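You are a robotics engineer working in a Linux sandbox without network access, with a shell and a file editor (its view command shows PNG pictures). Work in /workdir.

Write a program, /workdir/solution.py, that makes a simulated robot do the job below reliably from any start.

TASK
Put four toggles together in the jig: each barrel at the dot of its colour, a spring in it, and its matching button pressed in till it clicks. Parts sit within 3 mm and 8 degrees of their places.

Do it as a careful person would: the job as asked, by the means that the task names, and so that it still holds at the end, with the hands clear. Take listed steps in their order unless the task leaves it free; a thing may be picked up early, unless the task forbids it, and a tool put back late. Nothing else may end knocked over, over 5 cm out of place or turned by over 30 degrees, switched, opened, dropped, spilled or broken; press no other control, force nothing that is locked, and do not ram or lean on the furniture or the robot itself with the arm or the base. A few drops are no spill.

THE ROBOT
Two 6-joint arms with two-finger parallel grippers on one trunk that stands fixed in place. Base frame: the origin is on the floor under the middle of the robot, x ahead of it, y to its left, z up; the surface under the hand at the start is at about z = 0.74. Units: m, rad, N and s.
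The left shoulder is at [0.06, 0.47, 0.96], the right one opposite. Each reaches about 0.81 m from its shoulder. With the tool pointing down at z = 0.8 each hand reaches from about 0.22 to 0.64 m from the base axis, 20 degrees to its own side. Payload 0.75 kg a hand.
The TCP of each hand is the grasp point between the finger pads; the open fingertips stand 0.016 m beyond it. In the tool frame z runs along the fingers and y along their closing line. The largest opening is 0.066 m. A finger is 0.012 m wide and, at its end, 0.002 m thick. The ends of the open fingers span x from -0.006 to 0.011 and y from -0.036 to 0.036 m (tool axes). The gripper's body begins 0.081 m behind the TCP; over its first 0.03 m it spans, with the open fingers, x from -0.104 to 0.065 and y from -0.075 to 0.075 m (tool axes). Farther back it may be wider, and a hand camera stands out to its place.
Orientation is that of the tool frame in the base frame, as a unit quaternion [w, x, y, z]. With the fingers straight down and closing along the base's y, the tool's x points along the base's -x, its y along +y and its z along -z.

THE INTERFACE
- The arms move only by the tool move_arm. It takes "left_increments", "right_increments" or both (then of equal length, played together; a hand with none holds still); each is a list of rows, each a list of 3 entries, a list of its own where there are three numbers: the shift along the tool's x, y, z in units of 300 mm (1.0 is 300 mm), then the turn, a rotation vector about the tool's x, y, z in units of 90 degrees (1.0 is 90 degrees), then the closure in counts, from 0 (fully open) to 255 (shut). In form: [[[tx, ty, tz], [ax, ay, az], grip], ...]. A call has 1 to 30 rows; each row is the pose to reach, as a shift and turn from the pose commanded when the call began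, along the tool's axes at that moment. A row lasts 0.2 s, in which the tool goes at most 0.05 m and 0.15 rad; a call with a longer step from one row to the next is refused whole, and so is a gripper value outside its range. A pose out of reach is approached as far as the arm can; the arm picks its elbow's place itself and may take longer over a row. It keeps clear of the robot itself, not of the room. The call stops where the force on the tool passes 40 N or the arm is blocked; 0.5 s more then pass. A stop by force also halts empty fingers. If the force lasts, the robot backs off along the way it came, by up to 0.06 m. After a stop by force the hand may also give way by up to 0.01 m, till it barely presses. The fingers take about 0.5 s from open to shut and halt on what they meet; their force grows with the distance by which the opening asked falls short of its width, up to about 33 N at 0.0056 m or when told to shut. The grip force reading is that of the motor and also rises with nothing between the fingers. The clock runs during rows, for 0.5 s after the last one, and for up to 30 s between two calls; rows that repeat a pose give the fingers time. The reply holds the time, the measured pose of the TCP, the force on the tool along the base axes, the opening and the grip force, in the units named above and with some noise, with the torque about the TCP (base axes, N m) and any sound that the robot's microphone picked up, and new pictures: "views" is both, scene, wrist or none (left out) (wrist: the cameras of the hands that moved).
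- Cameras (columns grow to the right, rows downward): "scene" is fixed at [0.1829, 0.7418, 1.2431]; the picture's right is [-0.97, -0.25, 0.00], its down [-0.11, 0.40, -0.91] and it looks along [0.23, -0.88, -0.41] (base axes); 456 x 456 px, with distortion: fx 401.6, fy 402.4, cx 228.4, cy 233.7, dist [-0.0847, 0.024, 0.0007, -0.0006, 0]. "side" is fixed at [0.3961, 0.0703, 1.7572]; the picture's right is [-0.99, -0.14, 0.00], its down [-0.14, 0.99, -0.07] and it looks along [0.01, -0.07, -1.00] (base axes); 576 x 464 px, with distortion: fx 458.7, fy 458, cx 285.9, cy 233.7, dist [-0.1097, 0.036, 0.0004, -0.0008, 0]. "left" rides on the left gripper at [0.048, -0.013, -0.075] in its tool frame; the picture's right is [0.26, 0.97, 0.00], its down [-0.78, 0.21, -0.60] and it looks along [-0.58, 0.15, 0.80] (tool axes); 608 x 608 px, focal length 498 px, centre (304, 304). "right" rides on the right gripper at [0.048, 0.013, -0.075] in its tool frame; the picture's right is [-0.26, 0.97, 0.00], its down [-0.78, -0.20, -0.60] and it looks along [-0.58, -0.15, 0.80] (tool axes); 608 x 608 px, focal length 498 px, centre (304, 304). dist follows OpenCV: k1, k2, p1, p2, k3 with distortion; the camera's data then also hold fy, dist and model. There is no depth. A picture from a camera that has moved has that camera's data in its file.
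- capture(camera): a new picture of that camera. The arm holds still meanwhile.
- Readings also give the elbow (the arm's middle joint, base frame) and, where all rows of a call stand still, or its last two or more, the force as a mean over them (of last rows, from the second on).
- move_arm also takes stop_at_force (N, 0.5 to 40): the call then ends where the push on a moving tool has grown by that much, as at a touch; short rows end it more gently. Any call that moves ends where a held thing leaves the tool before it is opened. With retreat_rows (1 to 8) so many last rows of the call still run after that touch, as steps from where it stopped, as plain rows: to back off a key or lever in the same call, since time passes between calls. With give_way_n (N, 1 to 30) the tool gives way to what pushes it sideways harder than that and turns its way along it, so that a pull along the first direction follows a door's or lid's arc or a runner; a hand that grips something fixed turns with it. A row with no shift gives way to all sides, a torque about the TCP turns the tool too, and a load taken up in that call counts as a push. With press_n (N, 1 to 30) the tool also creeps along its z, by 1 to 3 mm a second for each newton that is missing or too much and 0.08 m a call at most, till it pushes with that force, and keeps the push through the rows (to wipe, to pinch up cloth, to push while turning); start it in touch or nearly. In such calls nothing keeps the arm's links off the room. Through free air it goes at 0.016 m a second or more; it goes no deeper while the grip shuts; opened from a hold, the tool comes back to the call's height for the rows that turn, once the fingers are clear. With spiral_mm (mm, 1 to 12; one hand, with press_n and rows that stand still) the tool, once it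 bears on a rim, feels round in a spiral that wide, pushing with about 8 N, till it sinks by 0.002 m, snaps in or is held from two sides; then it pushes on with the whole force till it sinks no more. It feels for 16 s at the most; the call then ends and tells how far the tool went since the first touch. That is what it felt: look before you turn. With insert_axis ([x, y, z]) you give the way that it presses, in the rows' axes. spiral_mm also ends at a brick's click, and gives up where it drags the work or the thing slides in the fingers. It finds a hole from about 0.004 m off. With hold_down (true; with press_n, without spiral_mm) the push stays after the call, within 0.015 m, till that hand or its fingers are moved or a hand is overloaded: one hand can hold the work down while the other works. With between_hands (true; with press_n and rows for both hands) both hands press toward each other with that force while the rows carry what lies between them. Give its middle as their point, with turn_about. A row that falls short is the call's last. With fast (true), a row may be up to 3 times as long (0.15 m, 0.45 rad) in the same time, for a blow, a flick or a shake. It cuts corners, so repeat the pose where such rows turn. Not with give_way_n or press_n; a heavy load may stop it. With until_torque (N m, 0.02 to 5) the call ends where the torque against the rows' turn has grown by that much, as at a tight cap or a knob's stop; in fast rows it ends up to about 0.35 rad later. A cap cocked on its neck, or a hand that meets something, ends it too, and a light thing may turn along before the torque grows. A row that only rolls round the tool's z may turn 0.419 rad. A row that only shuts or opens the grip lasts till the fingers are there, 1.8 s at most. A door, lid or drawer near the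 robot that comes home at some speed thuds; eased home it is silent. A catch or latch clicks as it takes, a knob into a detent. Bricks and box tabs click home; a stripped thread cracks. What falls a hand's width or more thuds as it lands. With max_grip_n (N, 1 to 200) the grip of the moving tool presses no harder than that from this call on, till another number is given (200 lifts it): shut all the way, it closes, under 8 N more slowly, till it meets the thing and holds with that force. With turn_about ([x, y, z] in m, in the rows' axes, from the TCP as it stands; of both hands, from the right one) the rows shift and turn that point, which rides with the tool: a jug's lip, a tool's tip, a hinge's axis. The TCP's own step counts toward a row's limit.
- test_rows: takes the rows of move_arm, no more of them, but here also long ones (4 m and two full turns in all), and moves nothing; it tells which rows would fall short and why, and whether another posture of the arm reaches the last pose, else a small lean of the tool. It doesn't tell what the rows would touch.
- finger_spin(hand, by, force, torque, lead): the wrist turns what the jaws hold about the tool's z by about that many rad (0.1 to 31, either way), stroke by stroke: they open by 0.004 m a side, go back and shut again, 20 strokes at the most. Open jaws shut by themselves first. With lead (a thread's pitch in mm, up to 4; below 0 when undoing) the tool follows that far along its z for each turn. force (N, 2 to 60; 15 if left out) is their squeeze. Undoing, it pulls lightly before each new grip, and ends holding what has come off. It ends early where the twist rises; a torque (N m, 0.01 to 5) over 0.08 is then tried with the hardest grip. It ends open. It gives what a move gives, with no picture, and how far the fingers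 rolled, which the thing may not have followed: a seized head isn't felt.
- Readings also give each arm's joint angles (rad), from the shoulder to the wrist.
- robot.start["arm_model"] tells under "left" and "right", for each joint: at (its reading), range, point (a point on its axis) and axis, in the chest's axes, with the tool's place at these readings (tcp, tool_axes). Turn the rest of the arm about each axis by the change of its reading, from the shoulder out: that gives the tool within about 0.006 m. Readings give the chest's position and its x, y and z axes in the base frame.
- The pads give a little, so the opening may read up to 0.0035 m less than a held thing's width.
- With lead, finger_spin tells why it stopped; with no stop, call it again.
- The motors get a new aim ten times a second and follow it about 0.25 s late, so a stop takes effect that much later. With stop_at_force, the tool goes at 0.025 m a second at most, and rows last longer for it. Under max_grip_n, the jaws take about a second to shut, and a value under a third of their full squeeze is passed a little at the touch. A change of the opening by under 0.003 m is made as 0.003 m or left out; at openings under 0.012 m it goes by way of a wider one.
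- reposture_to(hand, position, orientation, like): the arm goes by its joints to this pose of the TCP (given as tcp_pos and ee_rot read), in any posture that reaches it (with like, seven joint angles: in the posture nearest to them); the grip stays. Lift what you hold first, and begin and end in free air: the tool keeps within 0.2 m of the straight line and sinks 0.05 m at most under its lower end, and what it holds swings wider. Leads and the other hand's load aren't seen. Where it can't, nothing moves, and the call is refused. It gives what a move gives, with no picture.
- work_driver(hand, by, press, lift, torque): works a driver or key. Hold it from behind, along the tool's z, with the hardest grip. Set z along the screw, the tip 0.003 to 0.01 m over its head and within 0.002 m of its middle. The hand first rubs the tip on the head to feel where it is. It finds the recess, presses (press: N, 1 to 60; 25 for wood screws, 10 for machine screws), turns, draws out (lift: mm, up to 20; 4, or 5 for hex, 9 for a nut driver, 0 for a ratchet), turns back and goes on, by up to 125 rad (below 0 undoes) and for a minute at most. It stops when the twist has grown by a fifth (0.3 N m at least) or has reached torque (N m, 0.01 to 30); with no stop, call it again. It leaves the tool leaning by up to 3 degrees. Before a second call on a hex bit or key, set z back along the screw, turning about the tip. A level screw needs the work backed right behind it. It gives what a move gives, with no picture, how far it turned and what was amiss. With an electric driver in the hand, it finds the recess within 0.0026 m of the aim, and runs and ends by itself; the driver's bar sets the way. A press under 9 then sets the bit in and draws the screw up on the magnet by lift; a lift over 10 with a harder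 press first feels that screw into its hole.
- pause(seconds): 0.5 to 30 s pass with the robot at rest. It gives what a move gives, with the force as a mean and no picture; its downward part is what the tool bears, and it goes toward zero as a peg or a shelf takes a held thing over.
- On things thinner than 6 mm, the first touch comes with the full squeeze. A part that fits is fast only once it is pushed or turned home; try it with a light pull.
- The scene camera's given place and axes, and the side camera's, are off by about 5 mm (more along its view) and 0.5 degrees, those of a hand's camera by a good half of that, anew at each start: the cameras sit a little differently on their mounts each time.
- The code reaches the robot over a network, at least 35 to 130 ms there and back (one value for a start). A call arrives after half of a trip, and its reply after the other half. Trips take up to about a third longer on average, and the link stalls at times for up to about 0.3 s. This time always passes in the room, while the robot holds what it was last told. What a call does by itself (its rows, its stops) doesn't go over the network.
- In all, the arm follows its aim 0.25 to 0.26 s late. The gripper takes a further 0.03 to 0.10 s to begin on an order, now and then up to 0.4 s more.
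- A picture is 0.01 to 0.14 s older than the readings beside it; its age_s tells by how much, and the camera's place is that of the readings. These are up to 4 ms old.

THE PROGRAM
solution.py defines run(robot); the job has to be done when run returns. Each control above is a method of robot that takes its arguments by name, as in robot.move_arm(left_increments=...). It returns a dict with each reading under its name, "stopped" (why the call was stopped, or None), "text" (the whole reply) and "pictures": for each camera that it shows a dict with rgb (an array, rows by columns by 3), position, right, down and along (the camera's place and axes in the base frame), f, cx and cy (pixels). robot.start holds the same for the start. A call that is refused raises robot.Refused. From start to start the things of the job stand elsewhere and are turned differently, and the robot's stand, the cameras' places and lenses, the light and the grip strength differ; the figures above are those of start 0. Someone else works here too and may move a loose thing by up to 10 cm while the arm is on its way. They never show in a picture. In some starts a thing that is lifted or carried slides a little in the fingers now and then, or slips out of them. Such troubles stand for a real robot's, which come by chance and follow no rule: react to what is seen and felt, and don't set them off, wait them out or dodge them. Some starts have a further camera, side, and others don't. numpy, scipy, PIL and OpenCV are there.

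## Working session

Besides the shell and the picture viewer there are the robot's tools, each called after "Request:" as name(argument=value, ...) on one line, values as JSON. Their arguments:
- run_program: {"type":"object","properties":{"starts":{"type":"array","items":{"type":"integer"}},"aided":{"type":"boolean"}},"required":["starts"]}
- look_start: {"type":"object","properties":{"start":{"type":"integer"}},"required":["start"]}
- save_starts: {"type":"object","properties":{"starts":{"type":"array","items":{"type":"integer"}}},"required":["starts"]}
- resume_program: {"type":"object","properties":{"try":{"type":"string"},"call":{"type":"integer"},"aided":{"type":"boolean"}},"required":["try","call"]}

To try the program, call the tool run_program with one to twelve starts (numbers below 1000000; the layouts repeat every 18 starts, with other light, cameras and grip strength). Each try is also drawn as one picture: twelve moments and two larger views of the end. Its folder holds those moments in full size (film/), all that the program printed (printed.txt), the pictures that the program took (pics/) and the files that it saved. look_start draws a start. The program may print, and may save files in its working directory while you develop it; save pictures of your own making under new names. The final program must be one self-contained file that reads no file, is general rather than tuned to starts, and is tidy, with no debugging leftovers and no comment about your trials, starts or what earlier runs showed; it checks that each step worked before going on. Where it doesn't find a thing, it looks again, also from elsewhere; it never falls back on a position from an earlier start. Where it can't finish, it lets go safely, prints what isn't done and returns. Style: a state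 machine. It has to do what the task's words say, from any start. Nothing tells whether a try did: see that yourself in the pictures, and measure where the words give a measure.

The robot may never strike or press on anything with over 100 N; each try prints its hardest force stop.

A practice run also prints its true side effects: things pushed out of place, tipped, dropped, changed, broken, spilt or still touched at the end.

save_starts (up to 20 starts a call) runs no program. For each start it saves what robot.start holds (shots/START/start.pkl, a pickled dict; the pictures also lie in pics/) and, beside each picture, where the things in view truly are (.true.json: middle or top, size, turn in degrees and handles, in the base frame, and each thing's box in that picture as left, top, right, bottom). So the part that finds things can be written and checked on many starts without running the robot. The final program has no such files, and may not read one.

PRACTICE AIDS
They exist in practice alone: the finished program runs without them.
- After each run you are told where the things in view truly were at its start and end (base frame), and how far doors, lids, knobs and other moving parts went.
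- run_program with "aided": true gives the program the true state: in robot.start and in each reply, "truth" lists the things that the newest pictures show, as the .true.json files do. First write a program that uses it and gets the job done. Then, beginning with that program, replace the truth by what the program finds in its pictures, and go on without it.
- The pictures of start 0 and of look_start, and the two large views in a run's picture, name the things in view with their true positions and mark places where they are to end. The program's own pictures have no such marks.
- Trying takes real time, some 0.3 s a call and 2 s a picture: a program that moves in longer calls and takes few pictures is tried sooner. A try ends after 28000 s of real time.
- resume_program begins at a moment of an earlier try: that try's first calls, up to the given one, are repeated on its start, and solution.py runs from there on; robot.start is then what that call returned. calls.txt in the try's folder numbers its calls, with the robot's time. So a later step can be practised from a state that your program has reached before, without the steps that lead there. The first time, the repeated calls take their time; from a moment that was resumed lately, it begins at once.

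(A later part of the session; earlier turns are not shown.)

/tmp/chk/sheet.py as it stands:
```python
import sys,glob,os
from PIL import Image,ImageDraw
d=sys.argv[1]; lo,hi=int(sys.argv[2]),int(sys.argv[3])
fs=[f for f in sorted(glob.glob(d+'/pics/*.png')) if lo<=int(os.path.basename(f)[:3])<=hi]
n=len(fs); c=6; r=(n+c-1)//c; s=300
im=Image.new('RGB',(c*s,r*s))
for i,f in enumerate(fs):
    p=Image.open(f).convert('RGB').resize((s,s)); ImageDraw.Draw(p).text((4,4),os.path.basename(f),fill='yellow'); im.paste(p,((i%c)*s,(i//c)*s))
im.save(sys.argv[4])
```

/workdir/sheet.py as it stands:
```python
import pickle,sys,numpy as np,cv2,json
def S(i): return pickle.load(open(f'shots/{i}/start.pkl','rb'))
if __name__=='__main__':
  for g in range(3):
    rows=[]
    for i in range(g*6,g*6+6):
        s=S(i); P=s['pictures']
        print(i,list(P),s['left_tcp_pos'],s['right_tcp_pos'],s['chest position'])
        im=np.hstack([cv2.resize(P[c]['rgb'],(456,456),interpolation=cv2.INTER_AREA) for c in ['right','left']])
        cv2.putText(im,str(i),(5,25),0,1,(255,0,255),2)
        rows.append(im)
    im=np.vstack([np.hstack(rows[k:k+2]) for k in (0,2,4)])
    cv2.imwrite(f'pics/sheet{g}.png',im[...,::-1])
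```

View /tmp/chk/s1013.png

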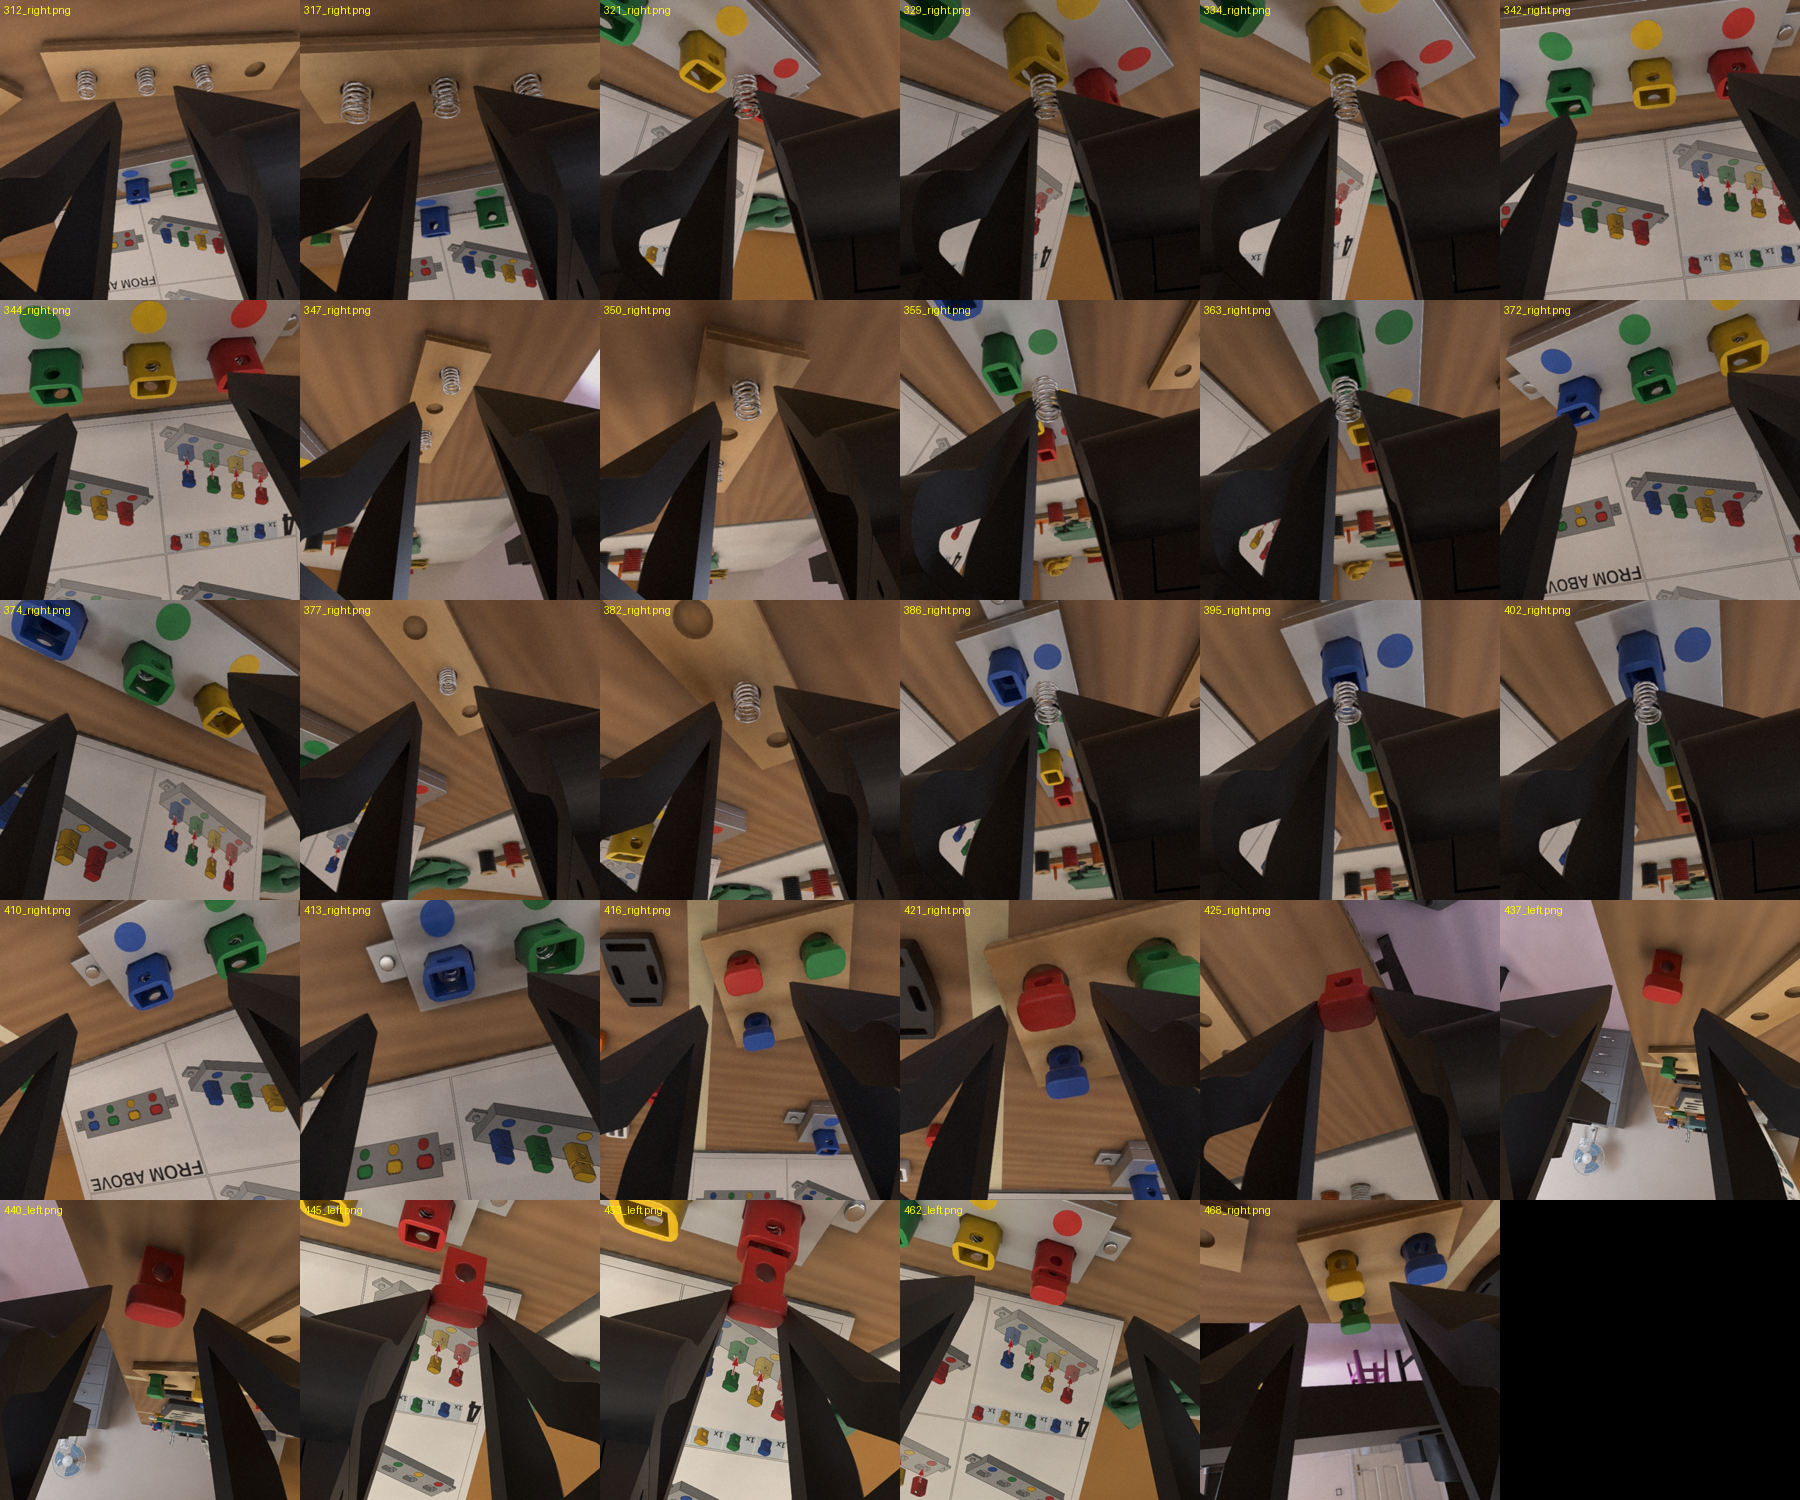

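```bash
cd /workdir && for d in 033_start1007 033_start1008 033_start1009 033_start1010 033_start1011 034_start1012 034_start1016; do n=$(ls runs/$d/pics | grep png | tail -1 | cut -c1-3); n=$((10#$n)); lo=$((n*47/100)); hi=$((n*80/100)); python3 /tmp/chk/sheet.py runs/$d $lo $hi /tmp/chk/${d: -4}.png; echo $d $lo $hi; done
```

```text
033_start1007 219 374
033_start1008 226 384
033_start1009 213 363
033_start1010 266 454
033_start1011 266 454
034_start1012 243 415
034_start1016 242 412
```

View /tmp/chk/1007.png

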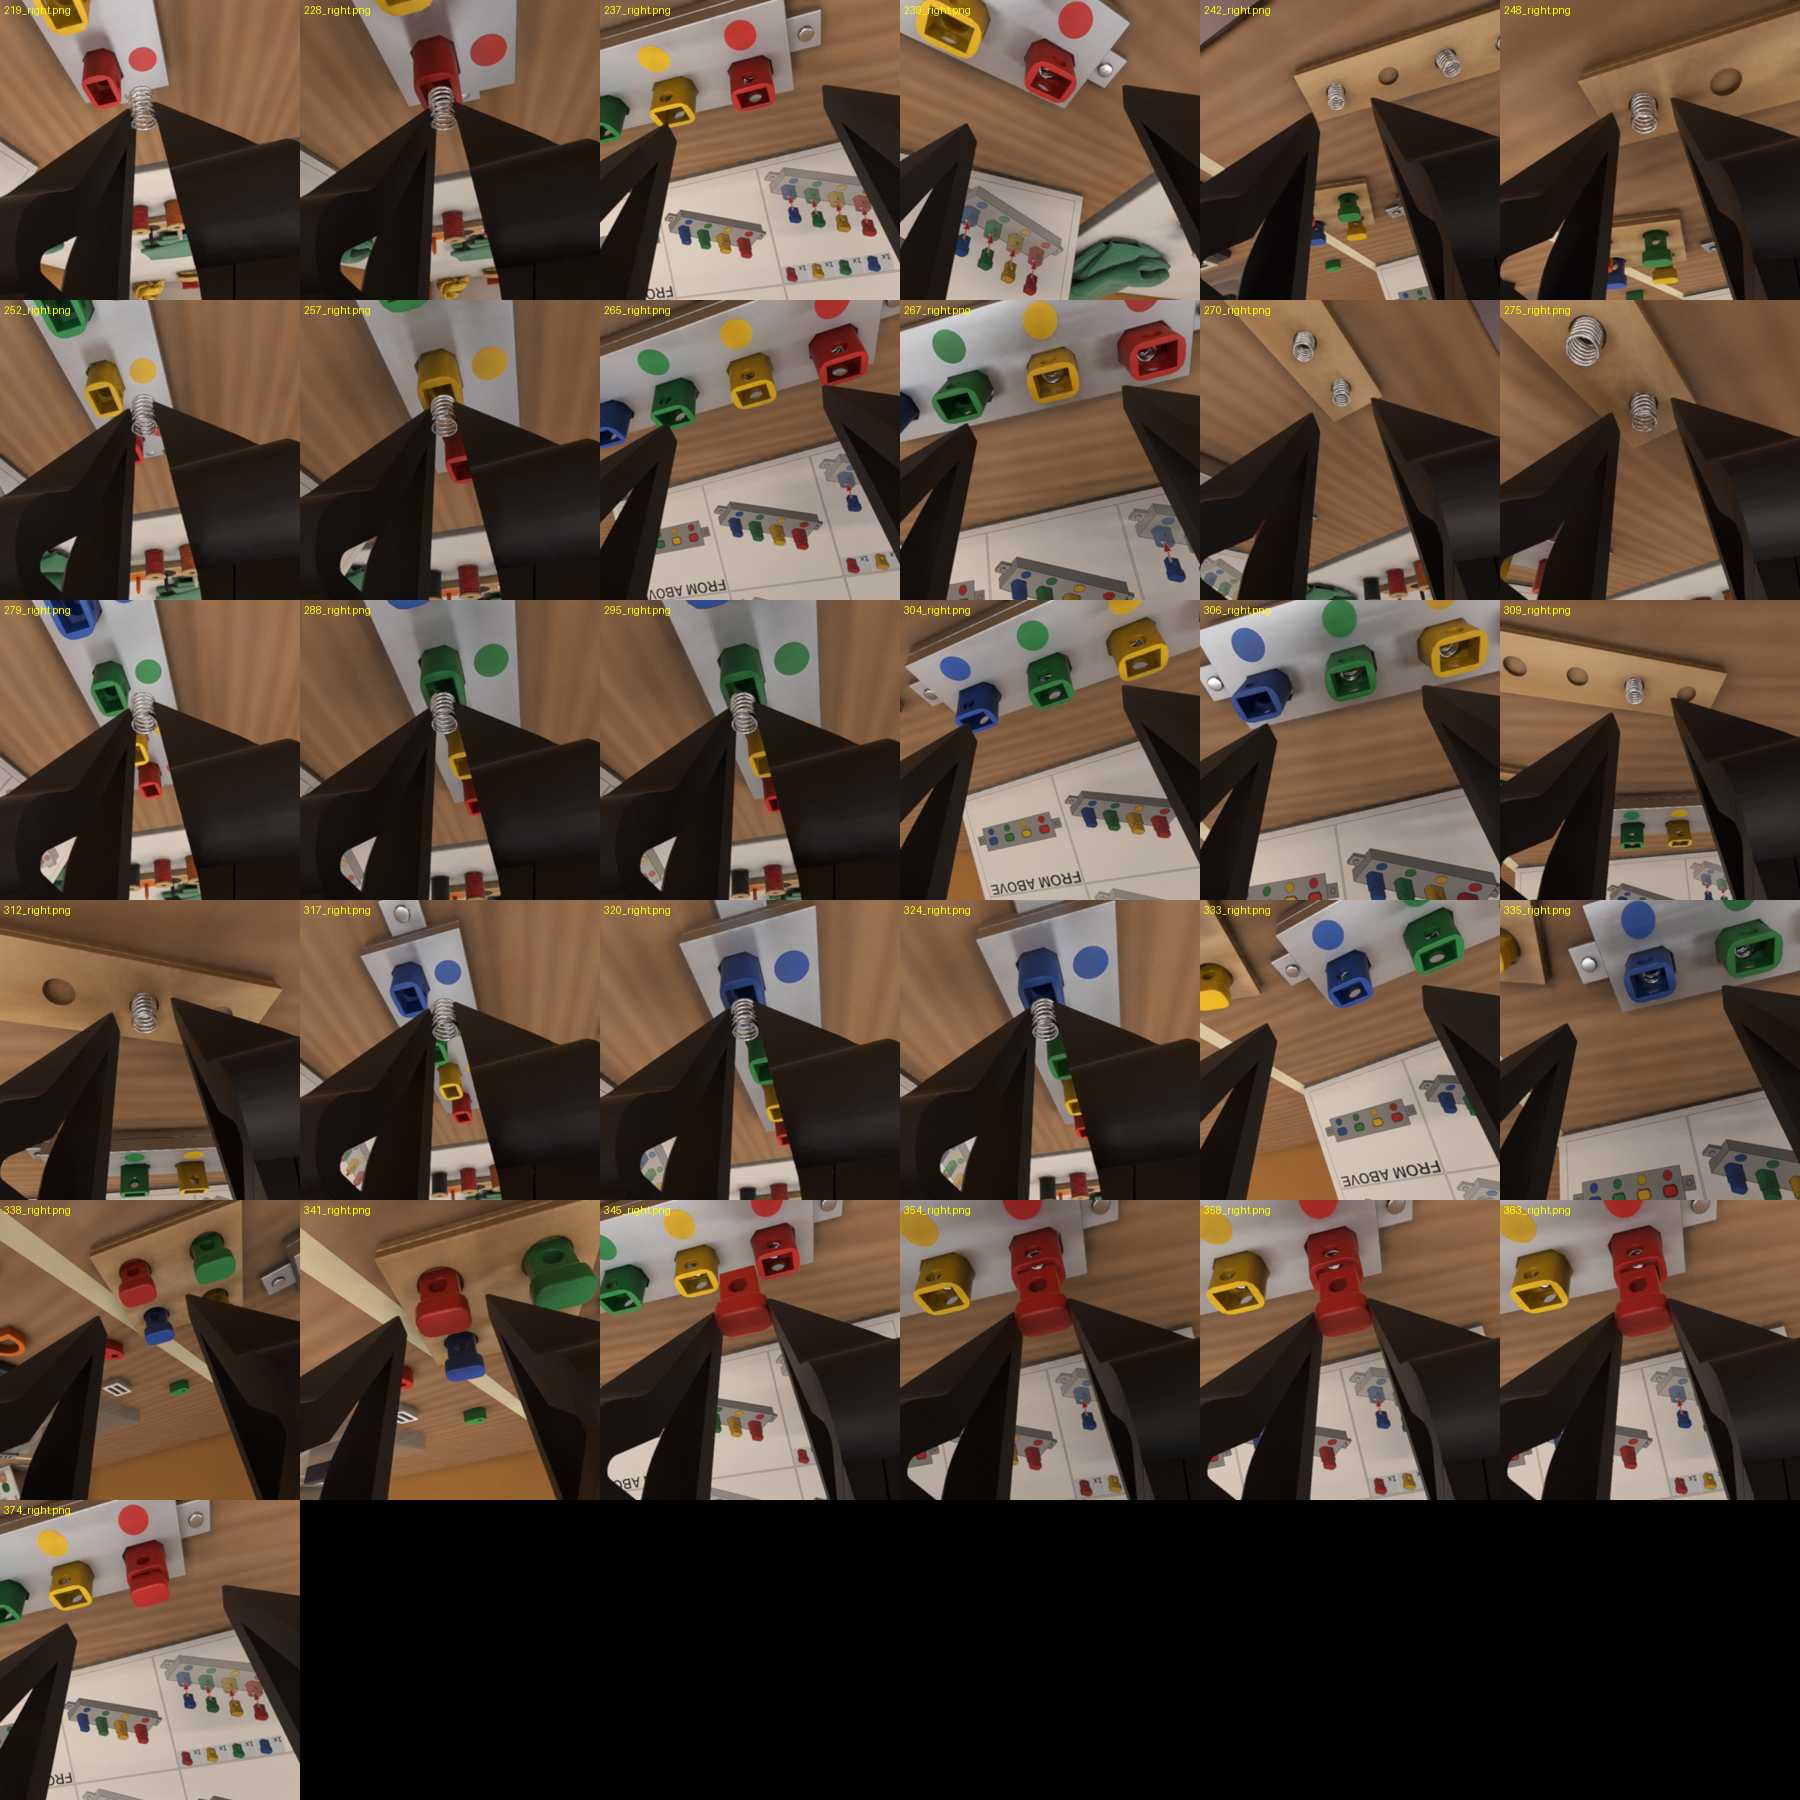

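View /tmp/chk/1008.png

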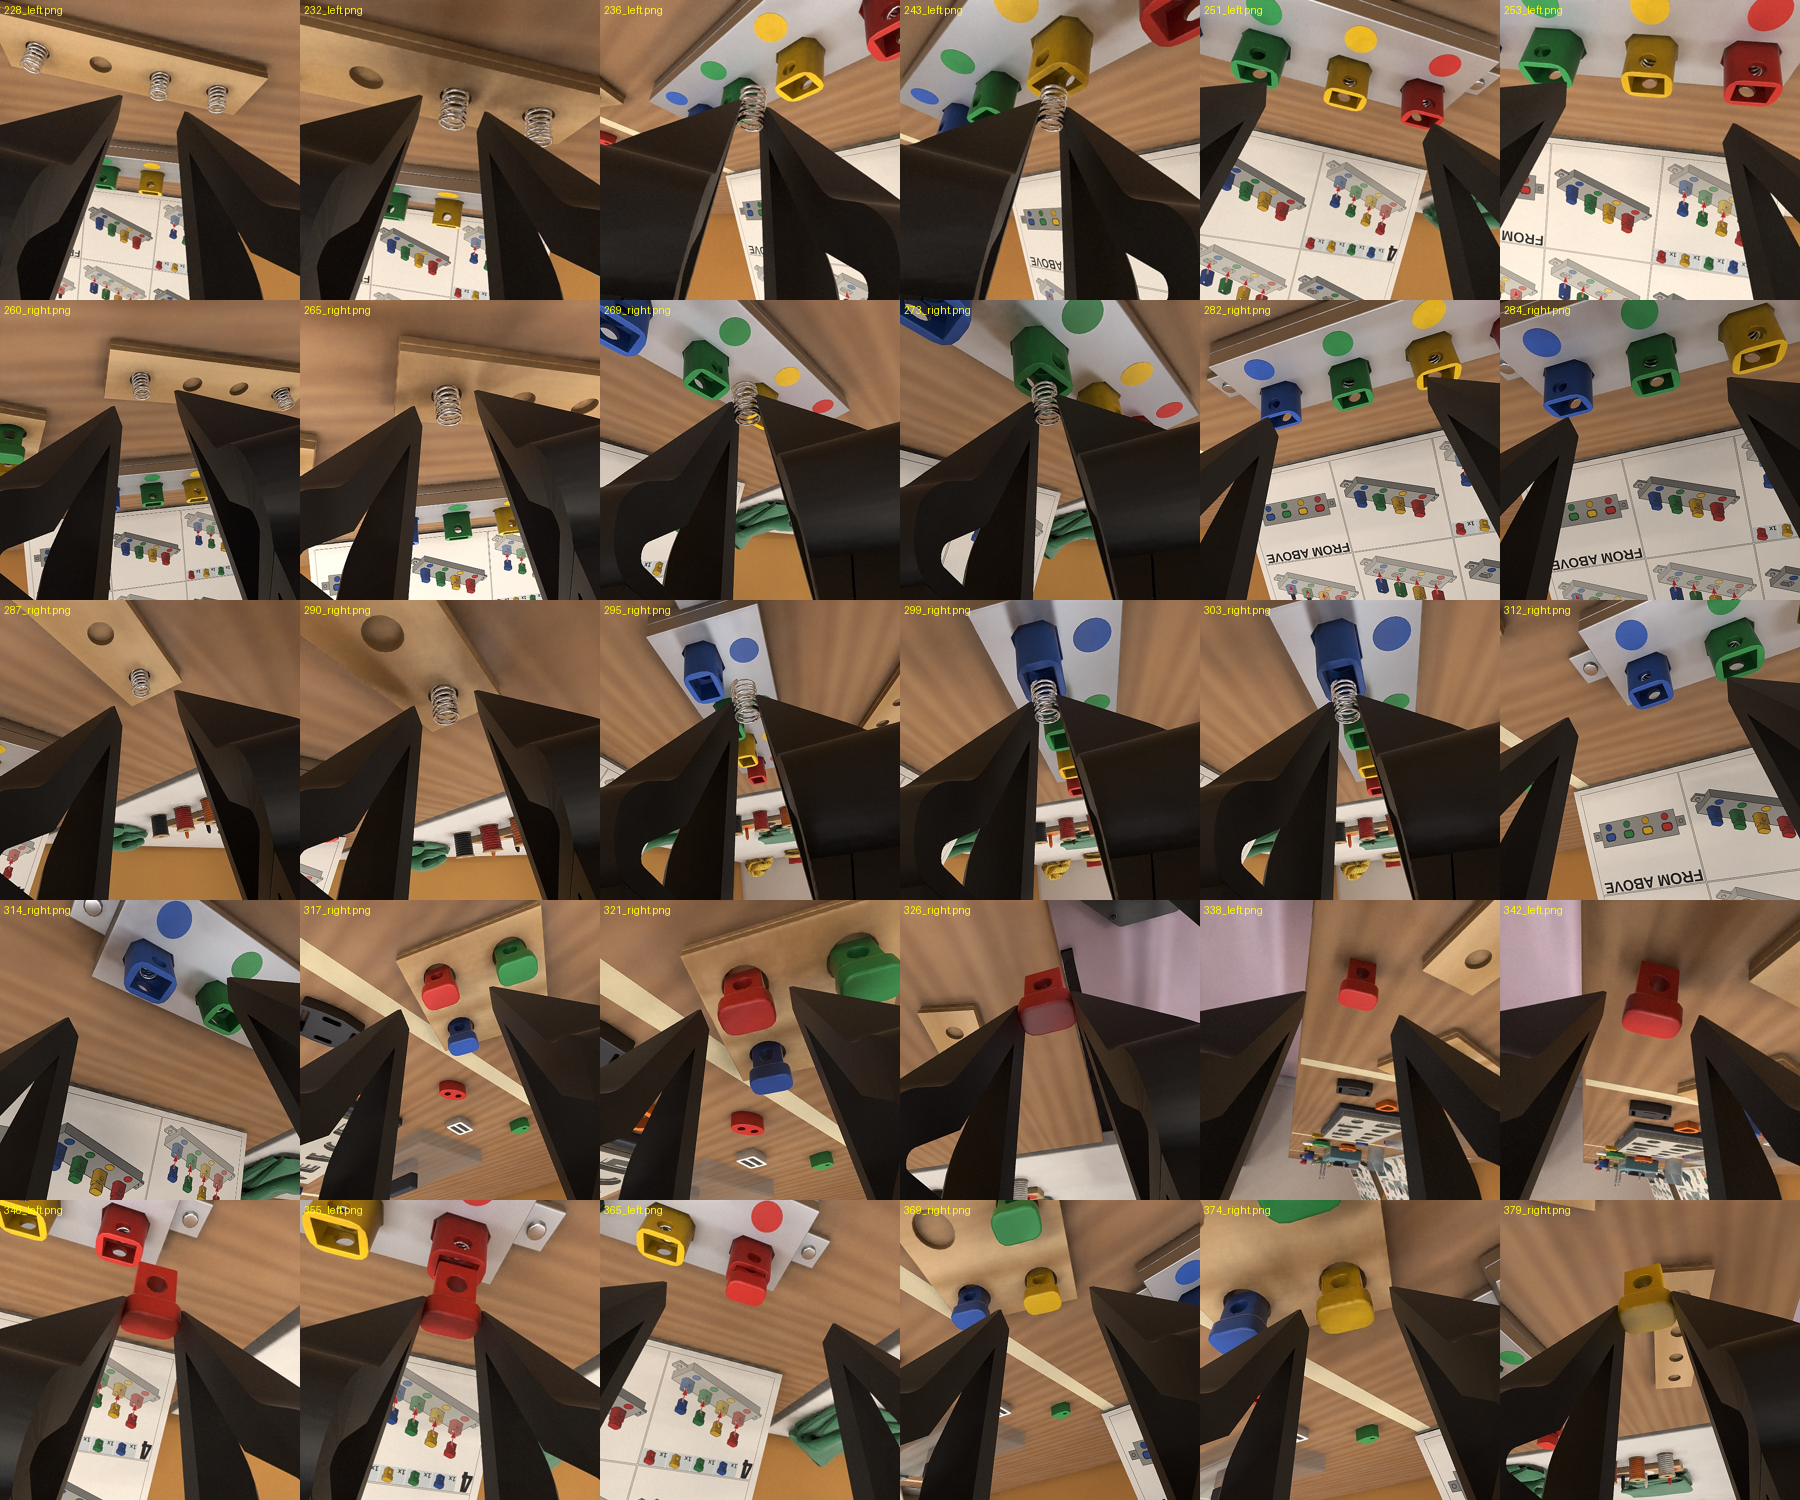

